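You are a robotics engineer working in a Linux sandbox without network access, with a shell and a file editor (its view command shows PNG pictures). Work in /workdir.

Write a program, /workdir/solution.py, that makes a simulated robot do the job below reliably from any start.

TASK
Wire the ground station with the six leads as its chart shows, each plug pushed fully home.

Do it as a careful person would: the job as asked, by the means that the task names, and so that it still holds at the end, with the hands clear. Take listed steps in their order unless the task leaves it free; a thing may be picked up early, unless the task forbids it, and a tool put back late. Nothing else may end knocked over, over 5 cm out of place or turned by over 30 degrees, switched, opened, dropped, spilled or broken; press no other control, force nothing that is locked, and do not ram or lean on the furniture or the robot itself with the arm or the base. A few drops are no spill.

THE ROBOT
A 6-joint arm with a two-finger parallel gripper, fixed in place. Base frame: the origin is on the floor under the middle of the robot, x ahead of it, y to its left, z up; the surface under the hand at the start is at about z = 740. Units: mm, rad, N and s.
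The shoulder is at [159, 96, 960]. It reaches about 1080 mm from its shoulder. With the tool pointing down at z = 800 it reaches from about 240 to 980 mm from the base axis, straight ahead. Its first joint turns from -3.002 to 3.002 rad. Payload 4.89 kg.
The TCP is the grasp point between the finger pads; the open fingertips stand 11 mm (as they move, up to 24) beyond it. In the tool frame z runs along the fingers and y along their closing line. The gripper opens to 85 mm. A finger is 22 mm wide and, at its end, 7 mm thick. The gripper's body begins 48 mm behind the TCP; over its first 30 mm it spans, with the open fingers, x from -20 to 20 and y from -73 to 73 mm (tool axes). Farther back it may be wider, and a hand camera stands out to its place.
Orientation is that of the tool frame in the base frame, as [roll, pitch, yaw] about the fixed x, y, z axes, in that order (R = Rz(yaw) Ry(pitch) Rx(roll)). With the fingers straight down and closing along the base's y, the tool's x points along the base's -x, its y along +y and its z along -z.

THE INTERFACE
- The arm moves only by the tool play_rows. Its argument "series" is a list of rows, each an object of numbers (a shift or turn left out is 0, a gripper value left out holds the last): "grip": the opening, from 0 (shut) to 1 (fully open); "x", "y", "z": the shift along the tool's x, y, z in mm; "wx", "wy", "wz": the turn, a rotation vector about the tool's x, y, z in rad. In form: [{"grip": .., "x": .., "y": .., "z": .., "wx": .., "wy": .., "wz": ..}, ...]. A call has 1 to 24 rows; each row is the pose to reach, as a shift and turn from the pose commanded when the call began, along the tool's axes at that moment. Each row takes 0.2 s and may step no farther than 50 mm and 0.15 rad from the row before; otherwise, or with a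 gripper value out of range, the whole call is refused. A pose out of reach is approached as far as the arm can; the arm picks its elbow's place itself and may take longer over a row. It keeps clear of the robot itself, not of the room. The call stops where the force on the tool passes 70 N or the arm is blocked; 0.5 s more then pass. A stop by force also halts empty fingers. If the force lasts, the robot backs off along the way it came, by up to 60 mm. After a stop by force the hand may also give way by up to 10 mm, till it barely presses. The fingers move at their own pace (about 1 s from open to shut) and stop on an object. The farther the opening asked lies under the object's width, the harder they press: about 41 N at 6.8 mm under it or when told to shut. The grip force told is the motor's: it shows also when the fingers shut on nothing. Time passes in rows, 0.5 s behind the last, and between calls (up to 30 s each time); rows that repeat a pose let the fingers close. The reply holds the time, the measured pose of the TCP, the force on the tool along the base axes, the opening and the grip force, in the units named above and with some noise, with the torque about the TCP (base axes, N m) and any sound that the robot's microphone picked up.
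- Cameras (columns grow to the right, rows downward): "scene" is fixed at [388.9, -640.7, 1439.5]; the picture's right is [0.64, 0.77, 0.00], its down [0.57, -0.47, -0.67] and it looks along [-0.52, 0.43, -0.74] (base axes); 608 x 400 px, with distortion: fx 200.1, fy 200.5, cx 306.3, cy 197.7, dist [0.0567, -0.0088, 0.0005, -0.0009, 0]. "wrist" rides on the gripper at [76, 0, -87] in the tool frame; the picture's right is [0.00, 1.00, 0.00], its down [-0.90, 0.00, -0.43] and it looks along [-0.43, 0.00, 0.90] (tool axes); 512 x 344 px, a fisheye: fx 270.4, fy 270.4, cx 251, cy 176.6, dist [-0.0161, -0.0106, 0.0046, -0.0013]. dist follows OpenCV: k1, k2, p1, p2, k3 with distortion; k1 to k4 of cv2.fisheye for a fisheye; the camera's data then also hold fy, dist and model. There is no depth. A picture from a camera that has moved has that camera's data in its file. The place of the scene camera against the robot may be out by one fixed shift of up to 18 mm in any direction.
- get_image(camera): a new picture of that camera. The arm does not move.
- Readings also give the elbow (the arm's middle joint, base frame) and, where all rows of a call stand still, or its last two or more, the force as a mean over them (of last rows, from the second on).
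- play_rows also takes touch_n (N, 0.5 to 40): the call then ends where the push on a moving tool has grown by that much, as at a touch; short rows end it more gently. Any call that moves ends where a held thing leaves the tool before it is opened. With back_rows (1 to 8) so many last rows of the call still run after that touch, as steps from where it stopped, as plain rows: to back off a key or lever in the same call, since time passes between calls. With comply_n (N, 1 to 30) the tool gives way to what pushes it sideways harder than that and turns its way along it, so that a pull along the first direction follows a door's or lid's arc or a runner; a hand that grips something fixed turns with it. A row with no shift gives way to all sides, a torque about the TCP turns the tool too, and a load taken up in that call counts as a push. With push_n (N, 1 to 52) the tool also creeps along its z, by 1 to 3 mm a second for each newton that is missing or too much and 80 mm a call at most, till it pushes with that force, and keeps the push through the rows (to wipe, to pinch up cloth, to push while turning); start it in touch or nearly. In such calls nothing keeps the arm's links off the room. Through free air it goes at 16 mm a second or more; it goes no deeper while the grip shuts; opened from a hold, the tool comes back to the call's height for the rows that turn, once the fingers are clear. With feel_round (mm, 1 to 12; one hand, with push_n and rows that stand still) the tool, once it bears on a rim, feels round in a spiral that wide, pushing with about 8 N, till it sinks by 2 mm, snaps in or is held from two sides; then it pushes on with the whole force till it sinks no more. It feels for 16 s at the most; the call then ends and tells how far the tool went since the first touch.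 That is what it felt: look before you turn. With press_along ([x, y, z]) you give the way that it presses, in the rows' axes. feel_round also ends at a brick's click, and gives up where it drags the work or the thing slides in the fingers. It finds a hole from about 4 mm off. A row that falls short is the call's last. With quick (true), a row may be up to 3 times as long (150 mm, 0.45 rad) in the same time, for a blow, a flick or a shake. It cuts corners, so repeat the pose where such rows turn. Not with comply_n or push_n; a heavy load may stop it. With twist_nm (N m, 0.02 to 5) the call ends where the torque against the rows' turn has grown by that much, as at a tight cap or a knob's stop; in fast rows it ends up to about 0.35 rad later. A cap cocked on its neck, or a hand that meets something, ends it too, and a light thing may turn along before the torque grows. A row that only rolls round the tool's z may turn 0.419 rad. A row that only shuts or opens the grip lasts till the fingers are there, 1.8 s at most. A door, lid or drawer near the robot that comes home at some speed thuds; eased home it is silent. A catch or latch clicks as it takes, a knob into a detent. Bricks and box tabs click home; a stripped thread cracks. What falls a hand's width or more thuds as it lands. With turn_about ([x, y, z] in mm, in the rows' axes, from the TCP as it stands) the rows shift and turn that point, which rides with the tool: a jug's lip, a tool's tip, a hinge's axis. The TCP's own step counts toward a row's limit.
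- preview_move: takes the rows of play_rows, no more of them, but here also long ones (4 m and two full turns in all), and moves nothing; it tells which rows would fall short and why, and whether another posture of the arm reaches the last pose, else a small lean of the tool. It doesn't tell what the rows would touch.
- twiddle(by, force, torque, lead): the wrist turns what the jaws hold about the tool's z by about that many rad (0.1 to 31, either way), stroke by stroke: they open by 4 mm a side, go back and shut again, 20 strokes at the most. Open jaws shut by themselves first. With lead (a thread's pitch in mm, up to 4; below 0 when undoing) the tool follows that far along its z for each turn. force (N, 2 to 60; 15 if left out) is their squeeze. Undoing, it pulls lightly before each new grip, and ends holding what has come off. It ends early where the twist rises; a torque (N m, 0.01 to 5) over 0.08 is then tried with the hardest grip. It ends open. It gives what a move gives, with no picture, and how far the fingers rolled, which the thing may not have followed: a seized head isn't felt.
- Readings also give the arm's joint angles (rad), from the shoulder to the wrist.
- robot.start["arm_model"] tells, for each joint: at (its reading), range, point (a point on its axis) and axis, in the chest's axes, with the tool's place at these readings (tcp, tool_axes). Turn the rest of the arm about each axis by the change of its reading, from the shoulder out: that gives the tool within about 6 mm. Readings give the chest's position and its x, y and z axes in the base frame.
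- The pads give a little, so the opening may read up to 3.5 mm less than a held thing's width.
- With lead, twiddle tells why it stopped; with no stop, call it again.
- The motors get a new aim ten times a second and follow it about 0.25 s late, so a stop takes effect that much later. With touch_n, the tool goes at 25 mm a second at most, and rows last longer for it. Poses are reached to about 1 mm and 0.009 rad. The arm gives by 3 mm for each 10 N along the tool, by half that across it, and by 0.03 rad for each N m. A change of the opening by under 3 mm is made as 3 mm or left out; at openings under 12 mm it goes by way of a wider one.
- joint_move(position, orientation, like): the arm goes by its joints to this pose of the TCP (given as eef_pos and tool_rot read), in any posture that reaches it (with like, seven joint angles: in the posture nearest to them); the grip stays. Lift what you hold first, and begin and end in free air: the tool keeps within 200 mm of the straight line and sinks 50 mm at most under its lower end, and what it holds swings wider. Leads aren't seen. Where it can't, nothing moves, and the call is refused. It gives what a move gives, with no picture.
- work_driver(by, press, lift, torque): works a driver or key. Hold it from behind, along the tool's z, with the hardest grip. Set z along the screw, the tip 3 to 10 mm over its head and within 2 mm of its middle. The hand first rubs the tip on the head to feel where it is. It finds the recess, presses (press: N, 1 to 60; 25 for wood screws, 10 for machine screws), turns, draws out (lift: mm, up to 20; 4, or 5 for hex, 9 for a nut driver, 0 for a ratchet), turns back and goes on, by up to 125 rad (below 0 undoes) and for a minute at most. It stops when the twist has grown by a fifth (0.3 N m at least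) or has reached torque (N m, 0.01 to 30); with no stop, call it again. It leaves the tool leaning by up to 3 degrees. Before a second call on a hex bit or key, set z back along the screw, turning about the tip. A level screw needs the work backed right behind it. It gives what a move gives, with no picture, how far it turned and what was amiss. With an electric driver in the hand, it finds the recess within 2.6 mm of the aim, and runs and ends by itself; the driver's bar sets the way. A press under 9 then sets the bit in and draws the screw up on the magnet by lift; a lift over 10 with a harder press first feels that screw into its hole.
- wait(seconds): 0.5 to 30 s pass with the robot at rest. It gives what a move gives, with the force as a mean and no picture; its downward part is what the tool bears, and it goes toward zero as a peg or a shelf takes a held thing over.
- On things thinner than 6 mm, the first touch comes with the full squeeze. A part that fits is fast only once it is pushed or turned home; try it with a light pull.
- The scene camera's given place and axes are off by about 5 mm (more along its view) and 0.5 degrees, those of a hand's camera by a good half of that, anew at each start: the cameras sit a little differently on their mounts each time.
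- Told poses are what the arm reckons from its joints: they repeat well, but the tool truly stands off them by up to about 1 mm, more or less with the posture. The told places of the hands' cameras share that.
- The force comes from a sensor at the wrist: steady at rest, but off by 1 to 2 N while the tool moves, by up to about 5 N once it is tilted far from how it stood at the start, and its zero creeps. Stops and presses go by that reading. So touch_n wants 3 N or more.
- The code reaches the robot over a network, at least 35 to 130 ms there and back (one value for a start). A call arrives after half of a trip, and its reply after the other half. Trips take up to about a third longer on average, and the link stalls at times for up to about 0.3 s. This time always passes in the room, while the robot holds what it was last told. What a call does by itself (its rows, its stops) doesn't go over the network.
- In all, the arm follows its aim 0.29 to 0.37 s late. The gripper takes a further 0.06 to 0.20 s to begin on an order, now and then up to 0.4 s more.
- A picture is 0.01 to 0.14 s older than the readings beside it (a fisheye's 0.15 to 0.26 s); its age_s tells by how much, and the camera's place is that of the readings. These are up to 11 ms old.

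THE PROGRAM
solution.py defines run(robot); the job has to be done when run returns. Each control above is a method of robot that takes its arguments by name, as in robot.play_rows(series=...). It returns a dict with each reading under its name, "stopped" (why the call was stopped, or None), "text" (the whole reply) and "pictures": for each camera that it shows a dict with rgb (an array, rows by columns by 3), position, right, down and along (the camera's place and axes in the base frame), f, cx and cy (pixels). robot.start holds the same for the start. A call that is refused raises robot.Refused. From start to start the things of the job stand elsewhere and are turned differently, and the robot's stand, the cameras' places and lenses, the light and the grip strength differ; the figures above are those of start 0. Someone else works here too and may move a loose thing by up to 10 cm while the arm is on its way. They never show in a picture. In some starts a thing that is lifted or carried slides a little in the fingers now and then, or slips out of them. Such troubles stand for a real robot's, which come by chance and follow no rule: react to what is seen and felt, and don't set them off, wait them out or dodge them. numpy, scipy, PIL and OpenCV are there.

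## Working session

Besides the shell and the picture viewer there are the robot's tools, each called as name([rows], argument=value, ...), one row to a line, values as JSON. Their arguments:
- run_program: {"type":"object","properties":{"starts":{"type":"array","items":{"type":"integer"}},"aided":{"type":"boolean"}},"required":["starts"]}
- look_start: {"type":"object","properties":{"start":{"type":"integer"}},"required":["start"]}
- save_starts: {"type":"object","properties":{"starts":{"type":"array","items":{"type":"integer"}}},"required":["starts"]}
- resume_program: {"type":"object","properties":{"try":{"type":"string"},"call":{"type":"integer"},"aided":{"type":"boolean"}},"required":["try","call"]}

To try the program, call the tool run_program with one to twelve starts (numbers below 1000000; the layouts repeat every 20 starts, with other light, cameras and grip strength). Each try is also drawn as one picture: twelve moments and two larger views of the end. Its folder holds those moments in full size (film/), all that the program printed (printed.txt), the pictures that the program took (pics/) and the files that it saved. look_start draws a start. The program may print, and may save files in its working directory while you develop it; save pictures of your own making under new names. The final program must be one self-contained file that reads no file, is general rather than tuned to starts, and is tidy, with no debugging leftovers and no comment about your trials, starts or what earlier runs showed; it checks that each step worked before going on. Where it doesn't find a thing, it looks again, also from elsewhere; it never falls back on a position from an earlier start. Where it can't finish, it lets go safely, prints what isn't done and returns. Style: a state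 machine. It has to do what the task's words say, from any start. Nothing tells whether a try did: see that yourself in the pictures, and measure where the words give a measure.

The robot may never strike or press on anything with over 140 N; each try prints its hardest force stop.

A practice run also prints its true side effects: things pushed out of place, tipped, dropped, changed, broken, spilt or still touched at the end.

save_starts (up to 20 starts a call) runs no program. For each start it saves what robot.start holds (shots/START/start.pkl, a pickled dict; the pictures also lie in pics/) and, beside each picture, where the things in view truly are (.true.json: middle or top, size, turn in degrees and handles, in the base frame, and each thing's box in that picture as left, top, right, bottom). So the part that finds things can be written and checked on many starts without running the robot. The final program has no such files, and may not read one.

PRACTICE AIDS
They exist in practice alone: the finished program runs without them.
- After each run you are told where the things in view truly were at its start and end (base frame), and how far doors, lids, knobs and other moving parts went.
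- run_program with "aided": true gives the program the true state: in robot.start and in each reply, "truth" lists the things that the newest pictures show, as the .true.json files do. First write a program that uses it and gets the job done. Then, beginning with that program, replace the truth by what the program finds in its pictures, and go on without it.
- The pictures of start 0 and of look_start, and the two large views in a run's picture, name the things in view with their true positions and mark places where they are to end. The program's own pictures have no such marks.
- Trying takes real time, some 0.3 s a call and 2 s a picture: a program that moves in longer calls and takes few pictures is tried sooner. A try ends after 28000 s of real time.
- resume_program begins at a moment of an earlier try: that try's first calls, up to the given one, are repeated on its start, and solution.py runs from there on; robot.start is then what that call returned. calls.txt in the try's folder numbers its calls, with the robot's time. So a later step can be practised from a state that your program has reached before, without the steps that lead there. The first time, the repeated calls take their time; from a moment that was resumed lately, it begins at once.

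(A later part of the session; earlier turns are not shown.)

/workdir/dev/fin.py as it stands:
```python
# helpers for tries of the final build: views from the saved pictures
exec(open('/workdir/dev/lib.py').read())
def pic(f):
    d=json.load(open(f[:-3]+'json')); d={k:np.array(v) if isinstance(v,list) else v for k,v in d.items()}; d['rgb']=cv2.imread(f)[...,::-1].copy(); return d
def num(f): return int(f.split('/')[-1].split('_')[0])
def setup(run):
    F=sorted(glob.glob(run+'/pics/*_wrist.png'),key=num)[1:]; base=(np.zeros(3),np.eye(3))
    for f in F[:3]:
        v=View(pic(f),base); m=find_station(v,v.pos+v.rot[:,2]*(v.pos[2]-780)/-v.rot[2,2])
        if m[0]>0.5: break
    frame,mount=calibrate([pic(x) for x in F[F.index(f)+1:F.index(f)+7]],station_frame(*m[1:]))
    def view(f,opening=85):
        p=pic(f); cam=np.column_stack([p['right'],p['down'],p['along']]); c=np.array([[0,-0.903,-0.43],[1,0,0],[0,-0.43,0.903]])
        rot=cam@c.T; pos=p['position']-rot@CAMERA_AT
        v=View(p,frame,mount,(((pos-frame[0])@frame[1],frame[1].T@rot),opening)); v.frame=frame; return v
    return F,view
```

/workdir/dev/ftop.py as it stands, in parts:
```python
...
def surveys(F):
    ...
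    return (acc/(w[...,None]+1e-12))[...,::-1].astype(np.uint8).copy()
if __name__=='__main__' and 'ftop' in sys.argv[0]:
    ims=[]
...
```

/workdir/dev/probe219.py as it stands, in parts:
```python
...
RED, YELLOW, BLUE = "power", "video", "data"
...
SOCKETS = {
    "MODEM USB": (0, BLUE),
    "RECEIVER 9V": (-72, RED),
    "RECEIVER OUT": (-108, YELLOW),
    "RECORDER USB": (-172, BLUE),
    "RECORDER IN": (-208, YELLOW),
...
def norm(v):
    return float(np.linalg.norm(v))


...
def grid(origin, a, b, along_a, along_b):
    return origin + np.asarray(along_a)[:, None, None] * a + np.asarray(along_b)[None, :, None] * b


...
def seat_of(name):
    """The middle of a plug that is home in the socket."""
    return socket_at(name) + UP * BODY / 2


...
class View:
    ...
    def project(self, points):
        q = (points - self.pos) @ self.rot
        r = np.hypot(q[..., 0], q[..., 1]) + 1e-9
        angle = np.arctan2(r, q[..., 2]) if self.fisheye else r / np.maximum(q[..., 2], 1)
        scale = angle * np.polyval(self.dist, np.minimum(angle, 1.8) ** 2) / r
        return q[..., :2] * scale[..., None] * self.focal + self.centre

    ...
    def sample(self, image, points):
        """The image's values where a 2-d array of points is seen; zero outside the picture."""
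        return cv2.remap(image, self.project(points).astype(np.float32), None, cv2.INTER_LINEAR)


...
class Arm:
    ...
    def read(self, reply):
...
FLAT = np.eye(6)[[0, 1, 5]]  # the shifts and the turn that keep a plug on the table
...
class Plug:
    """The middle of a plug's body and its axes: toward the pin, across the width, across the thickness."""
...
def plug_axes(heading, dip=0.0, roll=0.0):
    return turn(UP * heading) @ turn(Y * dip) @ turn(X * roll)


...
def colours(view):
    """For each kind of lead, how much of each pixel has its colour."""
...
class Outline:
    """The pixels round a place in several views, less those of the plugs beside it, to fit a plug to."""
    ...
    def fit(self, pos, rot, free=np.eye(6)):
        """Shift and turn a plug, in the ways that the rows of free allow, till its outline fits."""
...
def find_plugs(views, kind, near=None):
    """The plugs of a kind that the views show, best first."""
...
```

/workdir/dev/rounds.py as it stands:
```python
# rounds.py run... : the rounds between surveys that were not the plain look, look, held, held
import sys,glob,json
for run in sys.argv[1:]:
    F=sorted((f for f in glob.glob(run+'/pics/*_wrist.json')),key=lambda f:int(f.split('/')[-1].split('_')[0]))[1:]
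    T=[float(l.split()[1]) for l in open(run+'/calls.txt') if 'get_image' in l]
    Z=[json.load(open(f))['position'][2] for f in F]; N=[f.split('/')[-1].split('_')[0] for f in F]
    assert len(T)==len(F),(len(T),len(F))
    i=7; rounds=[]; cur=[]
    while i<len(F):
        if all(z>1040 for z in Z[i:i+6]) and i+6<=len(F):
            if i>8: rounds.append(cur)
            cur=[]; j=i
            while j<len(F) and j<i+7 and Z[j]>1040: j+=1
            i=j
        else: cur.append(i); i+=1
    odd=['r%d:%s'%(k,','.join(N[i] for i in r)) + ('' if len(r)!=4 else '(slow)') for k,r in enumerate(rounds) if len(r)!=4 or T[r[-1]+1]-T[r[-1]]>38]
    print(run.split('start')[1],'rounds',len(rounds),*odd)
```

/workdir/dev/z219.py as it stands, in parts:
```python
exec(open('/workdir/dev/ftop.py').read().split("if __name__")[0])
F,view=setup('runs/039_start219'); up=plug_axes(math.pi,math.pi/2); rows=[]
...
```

View /workdir/view/b.png

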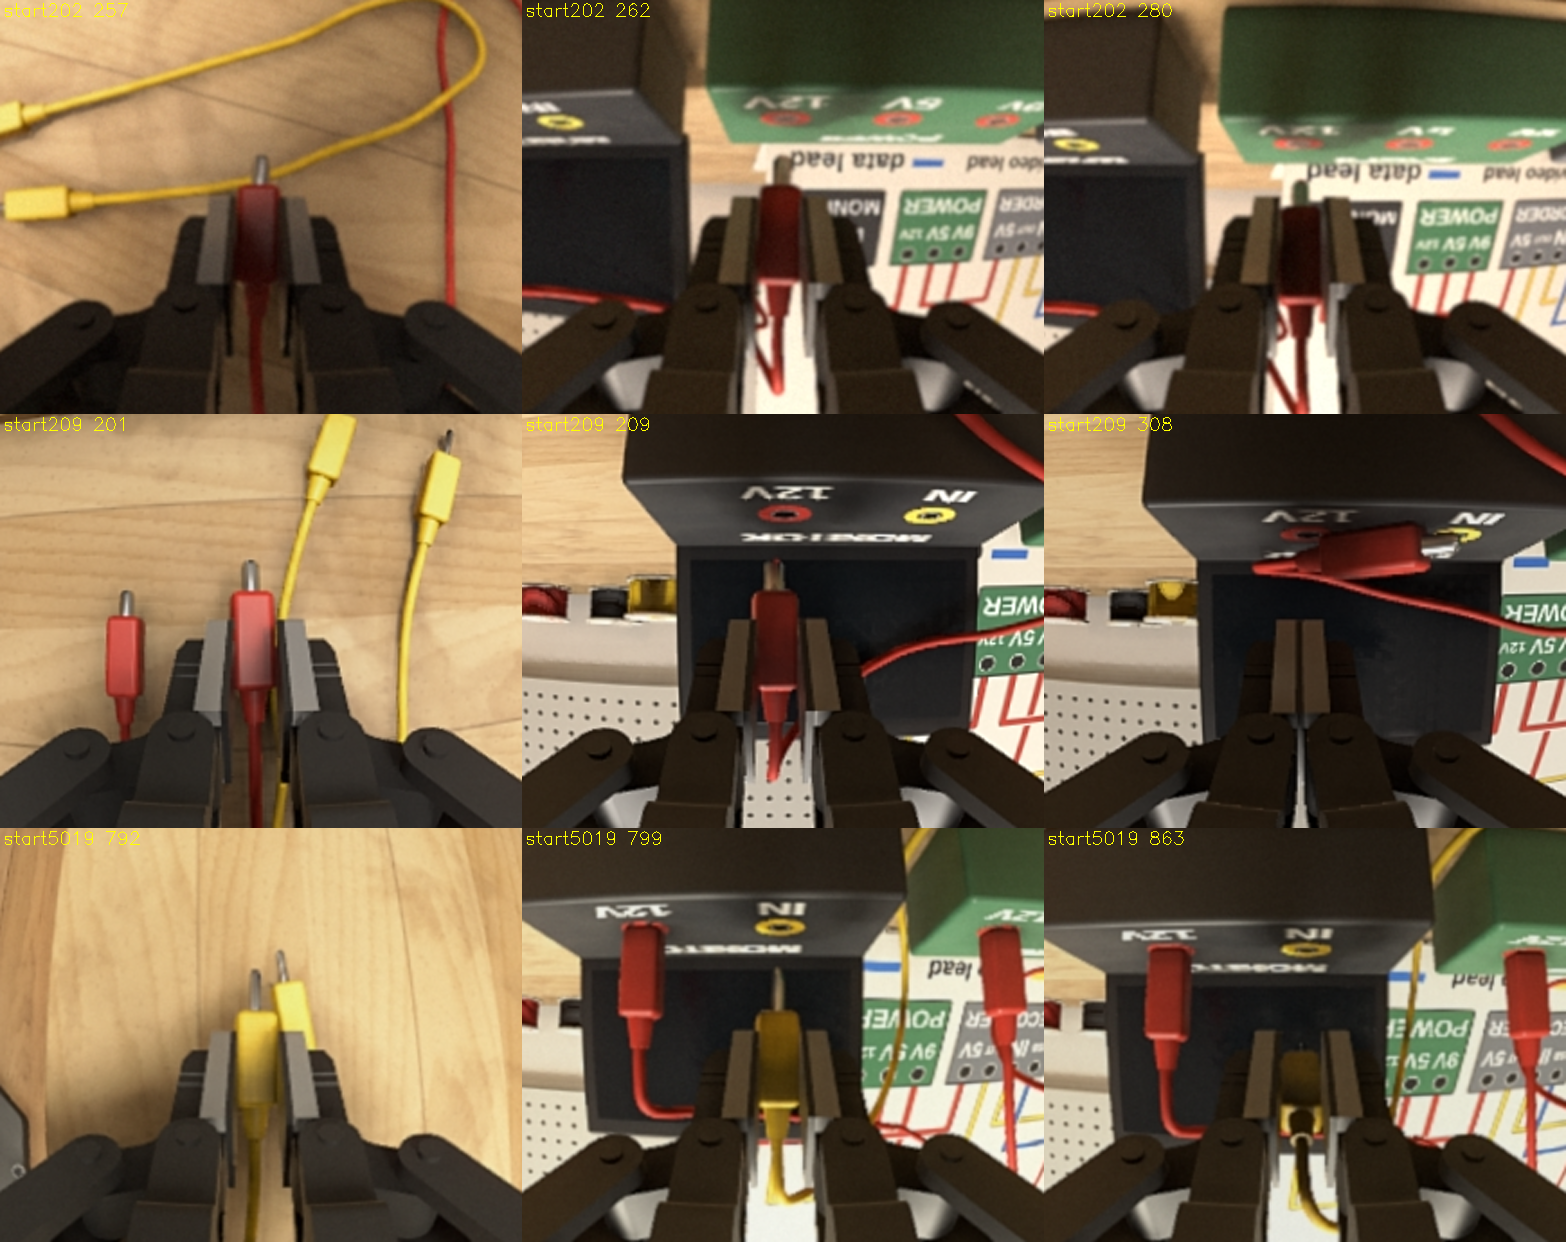

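View /workdir/view/a.png

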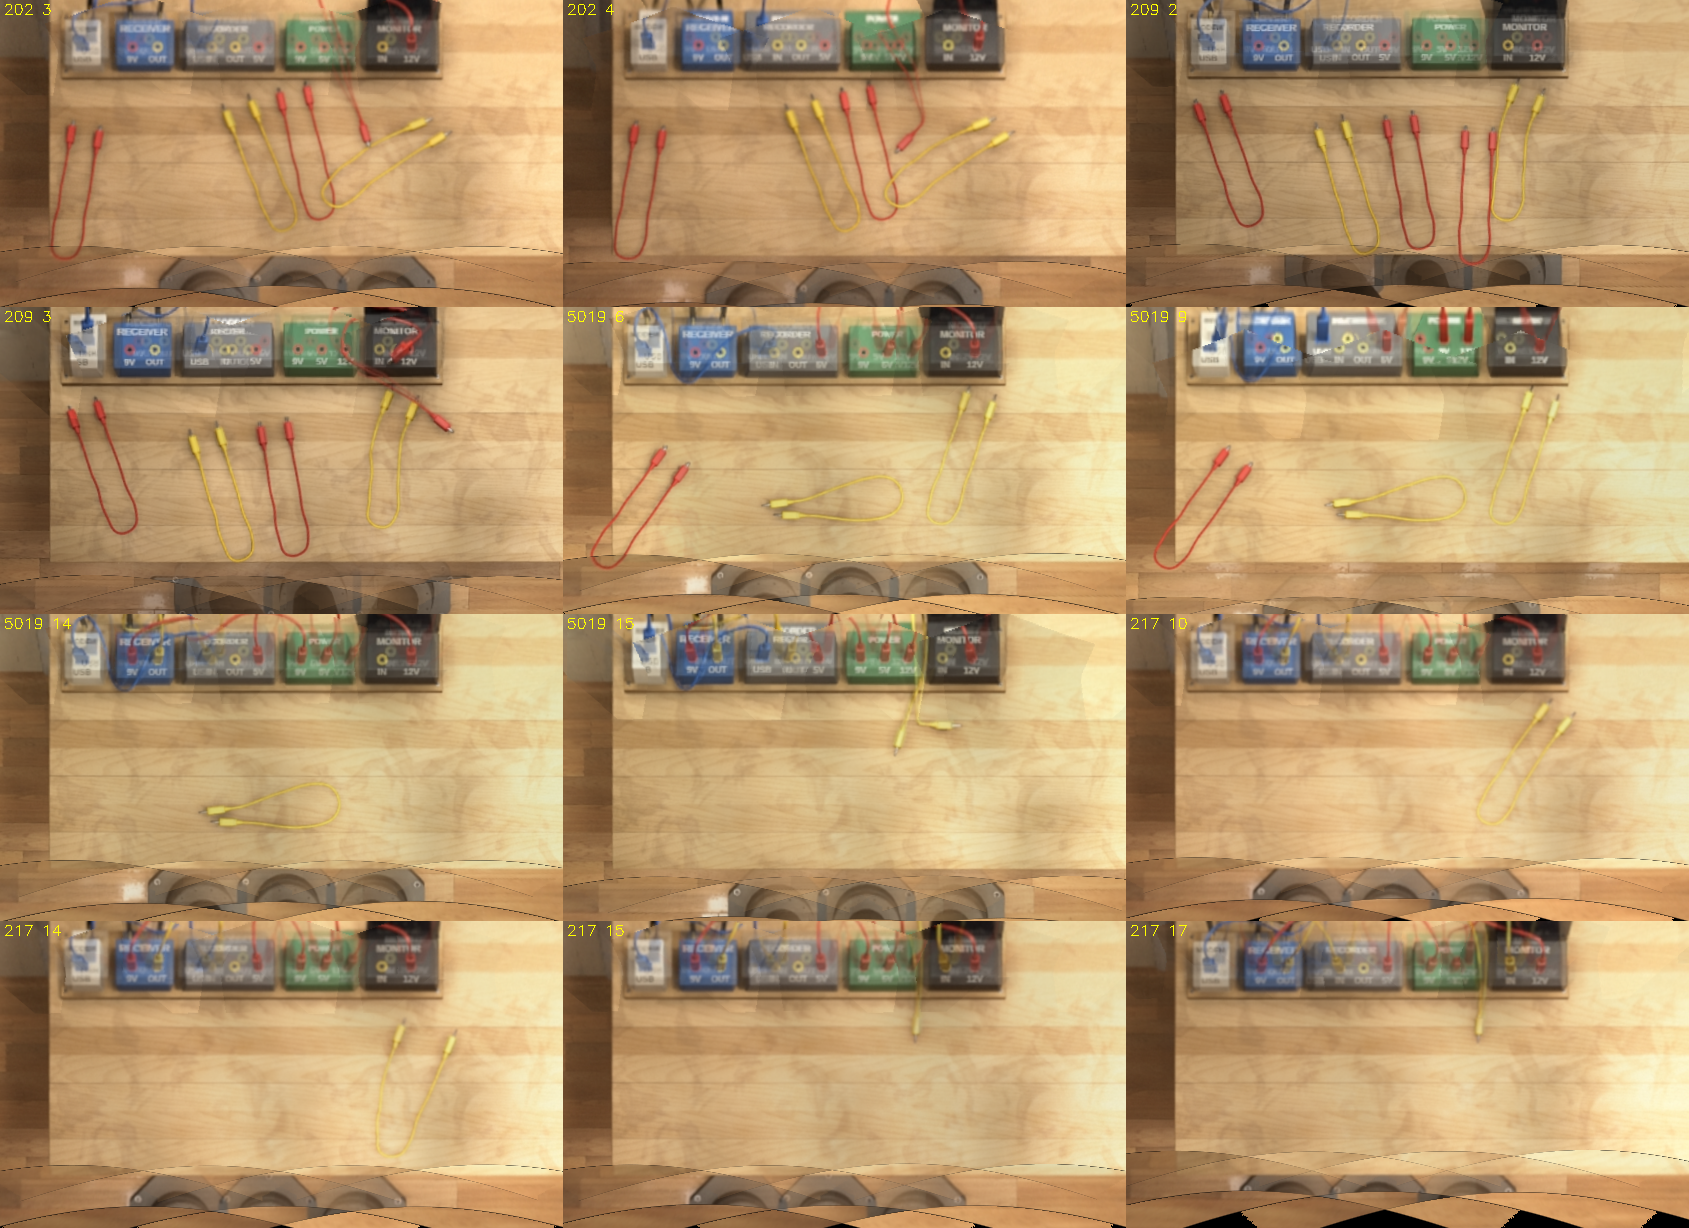

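```bash
cd /workdir && cat > dev/gl.py <<'EOF'
exec(open('/workdir/dev/ftop.py').read().split("if __name__")[0])
rows=[]
for run,ks in (('runs/040_start217',(10,11,12,13,14,15,16,17)),('runs/040_start5019',(6,7,8,9))):
    F,view=setup(run); S=surveys(F)
    for k in ks:
        V=[view(f) for f in S[k]]
        P=[p for p in find_plugs(V,YELLOW) if all(norm(p.pos-seat_of(n))>16 for n in SOCKETS)]
        i=F.index(S[k][-1]); near=[view(f,28) for f in F[i+1:i+3]] if F[i+1]!=S[k+1][0] else []
        print(run[-5:],k,P)
        if near:
            p=min(P,key=lambda p:norm(near[0].project(p.pos)-near[0].centre))
            o=Outline(near,YELLOW,p.pos); print('      near',p,'->',o.fit(p.pos,p.rot,FLAT) if o.views else None)
            vs=near
        else: p=Plug(YELLOW,np.array([-85,-432,6.]),plug_axes(math.pi)) if not P else P[0]; vs=[]
        vs=vs+sorted(V,key=lambda v:norm(v.pos-p.pos))[:4-len(vs)]; t=[]
        for v in vs:
            g=grid(p.pos,-X,-Y,np.arange(-30,30,.4),np.arange(-30,30,.4))
            t+= [v.sample(v.rgb,g)[...,::-1], np.repeat((v.sample(colours(v)[YELLOW],g)*255).astype(np.uint8)[...,None],3,2)]
        im=np.hstack(t).copy(); cv2.putText(im,f'{run[-4:]} {k}',(3,14),0,0.5,(255,0,0),1); rows.append(im)
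cv2.imwrite('view/a.png',np.vstack(rows))
EOF
python3 dev/gl.py
```

```text
rt217 10 [v(-68.0 -523.7 6.0 h-38 t-0 r0 m0.78), v(-89.5 -559.8 6.0 h-39 t-0 r0 m0.73)]
      near v(-68.0 -523.7 6.0 h-38 t-0 r0 m0.78) -> v(-67.4 -523.9 6.0 h-38 t-0 r0 m0.95)
rt217 11 [v(-103.1 -548.7 6.0 h-33 t-0 r0 m0.63), v(-108.2 -493.4 6.0 h-43 t-0 r0 m0.60)]
      near v(-108.2 -493.4 6.0 h-43 t-0 r0 m0.60) -> v(-107.4 -493.1 6.0 h-43 t-0 r0 m0.53)
rt217 12 [v(-103.8 -548.2 6.0 h-33 t-0 r0 m0.70), v(-108.2 -493.3 6.0 h-43 t-0 r0 m0.60)]
      near v(-108.2 -493.3 6.0 h-43 t-0 r0 m0.60) -> v(-108.4 -491.3 6.0 h-44 t-0 r0 m0.46)
rt217 13 [v(-103.0 -548.4 6.0 h-33 t-0 r0 m0.75), v(-107.6 -493.6 6.0 h-43 t-0 r0 m0.66)]
      near v(-103.0 -548.4 6.0 h-33 t-0 r0 m0.75) -> v(-103.2 -548.4 6.0 h-33 t-0 r0 m0.85)
rt217 14 [v(-111.2 -578.1 6.0 h-23 t-0 r0 m0.64), v(-92.7 -497.3 6.0 h-21 t-0 r0 m0.61)]
      near v(-92.7 -497.3 6.0 h-21 t-0 r0 m0.61) -> v(-90.9 -497.7 6.0 h-21 t-0 r0 m0.96)
rt217 15 []
rt217 16 [v(-77.4 -424.7 6.8 h173 t14 r-78 m0.59)]
rt217 17 [v(-77.9 -424.7 6.8 h173 t16 r20 m0.60)]
      near v(-77.9 -424.7 6.8 h173 t16 r20 m0.60) -> v(-78.9 -425.1 6.8 h175 t16 r20 m0.97)
t5019 6 [v(-242.3 -223.2 6.0 h89 t-0 r0 m0.85), v(-223.6 -204.9 6.0 h97 t-0 r0 m0.84), v(-61.5 -501.1 6.0 h-19 t-0 r0 m0.75), v(-77.3 -542.2 6.0 h-19 t-0 r0 m0.69)]
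      near v(-61.5 -501.1 6.0 h-19 t-0 r0 m0.75) -> v(-61.2 -500.8 6.0 h-19 t-0 r0 m0.63)
t5019 7 [v(-223.6 -205.4 6.0 h97 t-0 r0 m0.78), v(-61.8 -500.9 6.0 h-19 t-0 r0 m0.76), v(-242.3 -224.5 6.0 h89 t-0 r0 m0.74), v(-77.3 -542.1 6.0 h-20 t-0 r0 m0.69)]
      near v(-242.3 -224.5 6.0 h89 t-0 r0 m0.74) -> v(-242.1 -222.5 6.0 h89 t-0 r0 m0.98)
t5019 8 [v(-223.7 -204.9 6.0 h97 t-0 r0 m0.84), v(-242.2 -224.0 6.0 h88 t-0 r0 m0.83), v(-62.2 -500.8 6.0 h-19 t-0 r0 m0.81), v(-77.5 -542.2 6.0 h-19 t-0 r0 m0.66)]
      near v(-77.5 -542.2 6.0 h-19 t-0 r0 m0.66) -> v(-76.0 -542.2 6.0 h-19 t-0 r0 m0.58)
t5019 9 [v(-223.6 -205.2 6.0 h97 t-0 r0 m0.82), v(-242.2 -224.2 6.0 h88 t-0 r0 m0.80), v(-61.7 -501.0 6.0 h-19 t-0 r0 m0.77)]
      near v(-61.7 -501.0 6.0 h-19 t-0 r0 m0.77) -> v(-61.3 -500.9 6.0 h-19 t-0 r0 m0.93)
```

View /workdir/view/a.png

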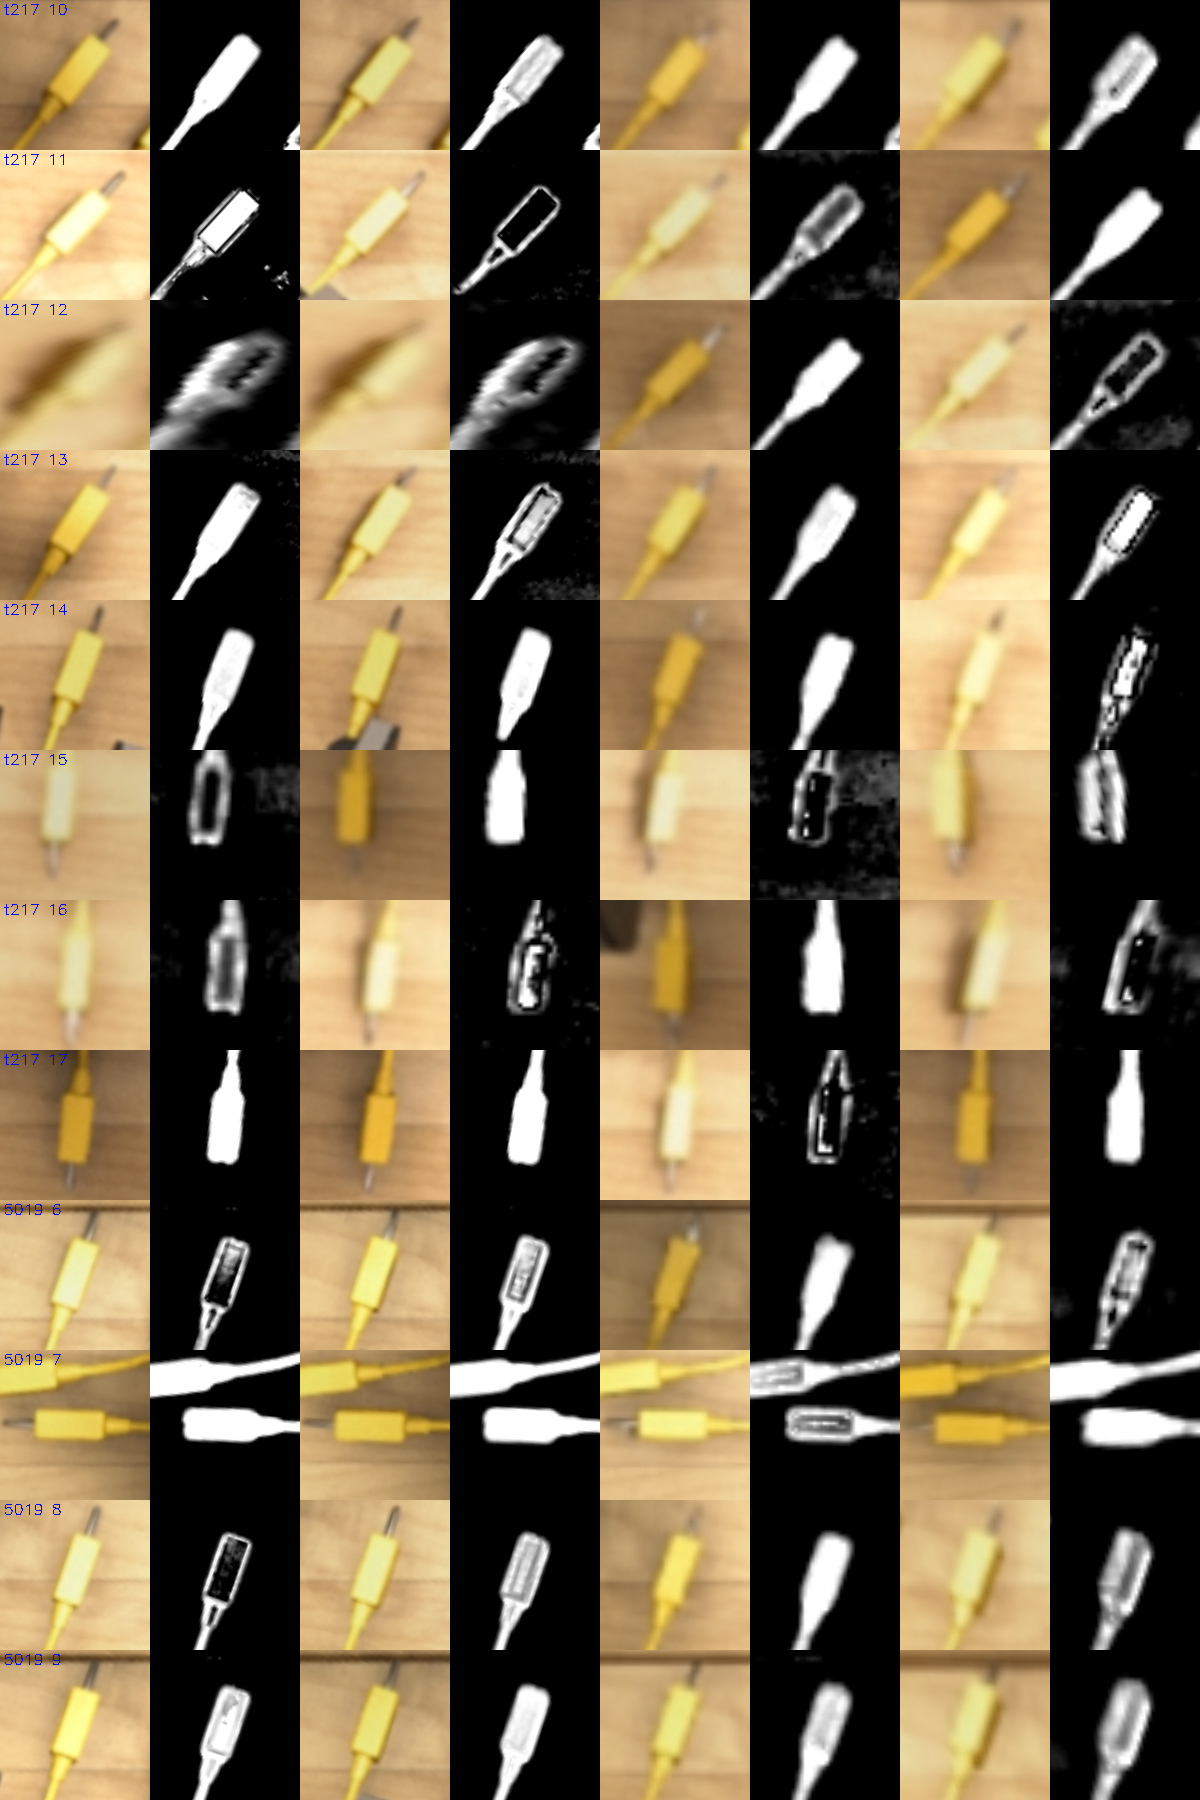

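```bash
cd /workdir && md5sum solution.py old/final_2.py && python3 dev/lint.py; wc -l solution.py; grep -n "open(\|np.load\|pickle\|imwrite\|DEV\|truth" solution.py | head; python3 dev/rounds.py runs/*039* runs/*040* 2>&1 | tail -40
```

```text
1a7bfbe30ff054b401644b6df52f0d59  solution.py
1a7bfbe30ff054b401644b6df52f0d59  old/final_2.py
undefined set()
[]
1594 solution.py
200 rounds 12
201 rounds 14 r9:599,602 r10:638,641
202 rounds 13 r3:248,251,257,262,280
203 rounds 12 r0:060,063,070,078(slow) r10:691,694,700,707(slow)
204 rounds 14 r0:062,065 r5:354,357,364,373(slow) r12:799,802
205 rounds 12
206 rounds 12 r8:545,548,555,562(slow)
207 rounds 12 r0:060,063,071,079(slow)
208 rounds 12
209 rounds 13 r2:191,194,201,209,308 r3:349,352,358,366(slow)
210 rounds 12 r6:420,423,429,435(slow)
219 rounds 12
211 rounds 12
212 rounds 12
213 rounds 13 r1:141,144
214 rounds 14 r6:437,440,446,455(slow) r7:510,513 r11:713,716
215 rounds 12
216 rounds 12 r11:705,708,714,718(slow)
217 rounds 18 r10:647,650 r11:689,692 r12:721,724 r13:753,756 r15: r16:
218 rounds 14 r2:194,198,204,215(slow) r10:701,705 r11:
5019 rounds 17 r6:423,426 r7:457,460 r8:493,496 r12:699,702 r14:783,786,792,799,863
70003 rounds 12
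81234 rounds 13 r10:671,674
999995 rounds 12
```

```bash
cd /workdir && sed -n 1,330p solution.py
```

```text
"""Wire the ground station with its six leads.

The hand camera finds the station and is calibrated on its sockets. From then on all poses are
in the station frame: the origin is on the table under the modem's socket, x points to the back
of the station, y to its left and z up. Lengths are in mm, angles in rad, forces in N.
"""
import functools
import itertools
import math
from dataclasses import dataclass, replace

import cv2
import numpy as np
from scipy import ndimage
from scipy.optimize import least_squares
from scipy.spatial.transform import Rotation

X, Y, UP = np.eye(3)
RED, YELLOW, BLUE = "power", "video", "data"

# The station as it is built: each socket's place along the row and the lead it takes.
SOCKETS = {
    "MODEM USB": (0, BLUE),
    "RECEIVER 9V": (-72, RED),
    "RECEIVER OUT": (-108, YELLOW),
    "RECORDER USB": (-172, BLUE),
    "RECORDER IN": (-208, YELLOW),
    "RECORDER OUT": (-242, YELLOW),
    "RECORDER 5V": (-276, RED),
    "POWER 9V": (-336, RED),
    "POWER 5V": (-370, RED),
    "POWER 12V": (-404, RED),
    "MONITOR IN": (-476, YELLOW),
    "MONITOR 12V": (-518, RED),
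}
# The chart, in working order: the data lead needs the most room, and the long links arch over others.
CHART = [
    ("MODEM USB", "RECORDER USB"),
    ("MONITOR 12V", "POWER 12V"),
    ("POWER 5V", "RECORDER 5V"),
    ("RECORDER IN", "RECEIVER OUT"),
    ("POWER 9V", "RECEIVER 9V"),
    ("MONITOR IN", "RECORDER OUT"),
]
UNITS = [  # from y, to y, colour
    (-25, 25, (175, 160, 140)),
    (-131, -49, (50, 75, 130)),
    (-299, -149, (105, 95, 95)),
    (-425, -315, (85, 130, 85)),
    (-557, -441, (70, 62, 60)),
]
PAINT = {RED: (200, 60, 50), YELLOW: (220, 180, 60), BLUE: (55, 85, 160)}
WOOD = (190, 145, 95)
TABLE_Z = 740.0  # in the base frame, roughly
SOCKET_Z = 43.0
UNIT_FRONT, UNIT_BACK = -25.0, 39.0

# A plug, from its shoulder: the pin ahead of it, the body and the strain relief behind it.
BODY, RELIEF, CORD = 26.0, 11.0, 3.5
WIDTH = {RED: 12.0, YELLOW: 12.0, BLUE: 16.0}
THICKNESS = {RED: 12.0, YELLOW: 12.0, BLUE: 8.0}
PIN = {RED: 9.0, YELLOW: 14.0, BLUE: 9.0}
CORD_LENGTH = 368.0  # between the two strain reliefs

FULL_OPENING = 85.0
FINGER_END, FINGER_HALF = 24.2, 11.0
CAMERA_AT = np.array([76.0, 0.0, -87.0])
CAMERA_AIM = np.array([-0.33, 0.0, 0.944])  # the middle of the view above the fingers
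HALF_TURN = np.diag([-1.0, -1.0, 1.0])


# ---------------------------------------------------------------- geometry

def norm(v):
    return float(np.linalg.norm(v))


def unit(v):
    return np.asarray(v, float) / norm(v)


def turn(vector):
    """The matrix of a rotation vector."""
    return cv2.Rodrigues(np.asarray(vector, float))[0]


def turn_vector(matrix):
    return Rotation.from_matrix(matrix).as_rotvec()


def swing(a, b):
    """The least rotation vector that takes direction a to direction b."""
    axis = np.cross(a, b)
    return axis * math.atan2(norm(axis), a @ b) / max(norm(axis), 1e-9)


def wrap(angle):
    return (angle + math.pi) % math.tau - math.pi


def toward(heading):
    return np.array([math.cos(heading), math.sin(heading), 0.0])


def heading_of(v):
    return math.atan2(v[1], v[0])


def tool_frame(heading, tilt):
    """Fingers down and tilted toward the heading, with the camera on the side behind them."""
    y = np.cross(UP, toward(heading))
    z = toward(heading) * math.sin(tilt) - UP * math.cos(tilt)
    return np.column_stack([np.cross(y, z), y, z])


def grid(origin, a, b, along_a, along_b):
    return origin + np.asarray(along_a)[:, None, None] * a + np.asarray(along_b)[None, :, None] * b


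def socket_at(name):
    return np.array([0.0, SOCKETS[name][0], SOCKET_Z])


def other_end(name):
    return next(other for link in CHART if name in link for other in link if other != name)


def way_along(name):
    """1 if the socket's lead goes to the right from there, else -1."""
    return 1 if SOCKETS[other_end(name)][0] < SOCKETS[name][0] else -1


def seat_of(name):
    """The middle of a plug that is home in the socket."""
    return socket_at(name) + UP * BODY / 2


def shifted(pose, shift):
    return pose[0] + shift, pose[1]


def look_pose(target, rot, distance):
    """The tool's place from which, turned by rot, the camera sees the target at that distance."""
    return target - rot @ (CAMERA_AIM * distance + CAMERA_AT), rot


def hand_sections(opening):
    """Cross-sections (z, half x, inner y, outer y) of one finger and its links, tip first."""
    half = opening / 2
    end = FINGER_END - 13 * (opening / FULL_OPENING) ** 2
    return [(end, 11, half, half + 7), (end - 37, 11, half, half + 15),
            (end - 45, 18, half - 4, half + 24), (-48, 20, 0, 60 + half * 0.3), (-78, 20, 0, 62)]


# ---------------------------------------------------------------- camera

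class View:
    """A picture, with its lens and the camera's pose in the working frame."""

    def __init__(self, picture, frame, mount=np.zeros(6), hand=None):
        origin, axes = frame
        rot = np.column_stack([picture["right"], picture["down"], picture["along"]])
        self.rgb = picture["rgb"]
        self.pos = (picture["position"] + rot @ mount[:3] - origin) @ axes
        self.rot = axes.T @ rot @ turn(mount[3:] / 100)
        self.focal = np.array([picture["f"], picture["fy"]])
        self.centre = np.array([picture["cx"], picture["cy"]])
        self.fisheye = picture["model"] == "fisheye"
        self.dist = np.r_[picture["dist"][:4 if self.fisheye else 2][::-1], 1.0]
        self.hand = hand
        self.colours = None

    def project(self, points):
        q = (points - self.pos) @ self.rot
        r = np.hypot(q[..., 0], q[..., 1]) + 1e-9
        angle = np.arctan2(r, q[..., 2]) if self.fisheye else r / np.maximum(q[..., 2], 1)
        scale = angle * np.polyval(self.dist, np.minimum(angle, 1.8) ** 2) / r
        return q[..., :2] * scale[..., None] * self.focal + self.centre

    def ray(self, pixels):
        """The directions in which the hand camera sees these pixels."""
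        m = (pixels - self.centre) / self.focal
        angle = bent = np.hypot(m[..., 0], m[..., 1]) + 1e-9
        for _ in range(5):
            angle = bent / np.polyval(self.dist, angle ** 2)
        side = m * (np.sin(angle) / bent)[..., None]
        return np.concatenate([side, np.cos(angle)[..., None]], -1) @ self.rot.T

    def sample(self, image, points):
        """The image's values where a 2-d array of points is seen; zero outside the picture."""
        return cv2.remap(image, self.project(points).astype(np.float32), None, cv2.INTER_LINEAR)


# ---------------------------------------------------------------- arm

class Kinematics:
    """The arm's joints, from the model that the robot gives, in the working frame."""

    def __init__(self, start, frame):
        model = start["arm_model"]
        chest = frame[1].T @ np.array(start["chest axes"]).T
        offset = (start["chest position"] - frame[0]) @ frame[1]
        self.joints = [i for i, axis in enumerate(model["axis"]) if np.any(axis)]
        self.zero = np.array(model["at"])[self.joints]
        self.limits = np.array(model["range"])[self.joints]
        self.points = np.array(model["point"])[self.joints] @ chest.T + offset
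        self.axes = np.array([unit(model["axis"][i]) for i in self.joints]) @ chest.T
        self.tcp = chest @ model["tcp"] + offset
        self.tool = chest @ np.array(model["tool_axes"]).T

    def forward(self, q):
        """The tool's position and axes, and each joint's point and axis."""
        rot, shift, points, axes = np.eye(3), np.zeros(3), [], []
        for point, axis, angle in zip(self.points, self.axes, q - self.zero):
            points.append(rot @ point + shift)
            axes.append(rot @ axis)
            rot = rot @ turn(axis * angle)
            shift = points[-1] - rot @ point
        return rot @ self.tcp + shift, rot @ self.tool, np.array(points), np.array(axes)

    def follow(self, q, pos, rot):
        """The joint angles near q that reach the pose, whatever their limits, or None."""
        for _ in range(40):
            p, r, points, axes = self.forward(q)
            error = np.r_[(pos - p) / 300, cv2.Rodrigues(rot @ r.T)[0].ravel()]
            if np.abs(error).max() < 2e-3:
                return q
            jacobian = np.vstack([np.cross(axes, p - points).T / 300, axes.T])
            step = jacobian.T @ np.linalg.solve(jacobian @ jacobian.T + 1e-3 * np.eye(6), error)
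            q = q + step * min(1, 0.4 / np.abs(step).max())
        return None

    def bearing(self, pos):
        return heading_of(pos - self.points[0])

    def solve(self, pos, rot):
        """The joint angles that reach the pose in the arm's usual posture, or None."""
        q = self.zero.copy()
        q[0] += wrap(self.bearing(pos) - self.bearing(self.tcp))
        r = self.forward(q)[1]
        q = self.follow(q, pos, turn(swing(r[:, 2], rot[:, 2])) @ r)
        if q is not None:
            roll = self.forward(q)[1].T @ rot
            q[5] = wrap(q[5] + math.atan2(roll[1, 0], roll[0, 0]))
        return q

    def allows(self, q, margin=0.03):
        return (q is not None and np.all(q > self.limits[:, 0] + margin)
                and np.all(q < self.limits[:, 1] - margin))

    def raised(self, pose, pos):
        """The tool at pos with its fingers down, and its last joint about as it is at the pose."""
        q = self.solve(*pose)
        rot = turn(swing(pose[1][:, 2], -UP)) @ pose[1]
        q = q if q is None else self.follow(q, pos, rot)
        return pos, rot if q is None else self.forward(np.r_[q[:5], np.clip(q[5], -2.9, 2.9)])[1]

    def through(self, corners, step=40):
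        """Poses on straight lines through the corners, turning as the joints would, or None."""
        angles = [self.solve(*corner) for corner in corners]
        if angles[0] is None or not all(self.allows(q, 0.01) for q in angles[1:]):
            return None
        poses = [corners[0]]
        for (a, q0), (b, q1) in itertools.pairwise(zip(corners, angles)):
            n = max(1, math.ceil(norm(b[0] - a[0]) / step), math.ceil(norm(q1[3:] - q0[3:]) / 0.12))
            for f in np.arange(1, n + 1) / n:
                rot = self.forward(q0 + (q1 - q0) * f)[1] if f < 1 else b[1]
                poses += between(poses[-1], (a[0] + (b[0] - a[0]) * f, rot), step + 1, 0.148)
        return poses[1:]


class Blocked(Exception):
    """A move through free air did not arrive."""


def between(a, b, step, angle=0.13):
    """Evenly spaced poses on the straight way from pose a (left out) to pose b."""
    spin = turn_vector(b[1] @ a[1].T)
    n = max(1, math.ceil(norm(b[0] - a[0]) / step), math.ceil(norm(spin) / angle))
    return [(a[0] + (b[0] - a[0]) * k / n, turn(spin * k / n) @ a[1]) for k in range(1, n + 1)]


class Arm:
    """Moves the tool through poses (position, axes) of the working frame."""

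    def __init__(self, robot):
        self.robot = robot
        self.reply = robot.start
        self.mount = np.zeros(6)
        self.pops = 0
        self.use_frame(np.zeros(3), np.eye(3))

    def use_frame(self, origin, axes):
        self.frame = (origin, axes)
        self.kin = Kinematics(self.robot.start, self.frame)
        self.read(self.reply)
        self.aim = self.pose

    def read(self, reply):
        origin, axes = self.frame
        self.reply = reply
        self.pose = ((reply["eef_pos"] - origin) @ axes,
                     axes.T @ Rotation.from_euler("xyz", reply["tool_rot"]).as_matrix())
        self.force = np.array(reply.get("mean force") or reply["contact_force"]) @ axes
        self.opening = reply["gripper_width"]
        self.q = np.array(reply["joint angles"])[self.kin.joints]

    def rows(self, poses, opening=None):
        pos, rot = self.aim
        rows, last = [], np.zeros(3)
        for p, r in poses:
            spin = turn_vector(rot.T @ r)
            last = min(spin, spin * (1 - math.tau / max(norm(spin), 1e-9)), key=lambda s: norm(s - last))
            values = np.r_[(p - pos) @ rot, last].tolist()
            rows.append(dict(zip(("x", "y", "z", "wx", "wy", "wz"), values)))
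            if opening is not None:
                rows[-1]["grip"] = float(opening / FULL_OPENING)
        return rows

    def play(self, poses, opening=None, **options):
        """One call of the robot. Returns why it was stopped, or None."""
        self.read(self.robot.play_rows(series=self.rows(poses, opening), **options))
        self.aim = self.pose if self.reply["stopped"] else poses[-1]
        self.pops += self.heard("pop")
        return self.reply["stopped"]

    def heard(self, sound):
        return sound in str(self.reply.get("heard"))

    def ease(self, shift, step=5):
```

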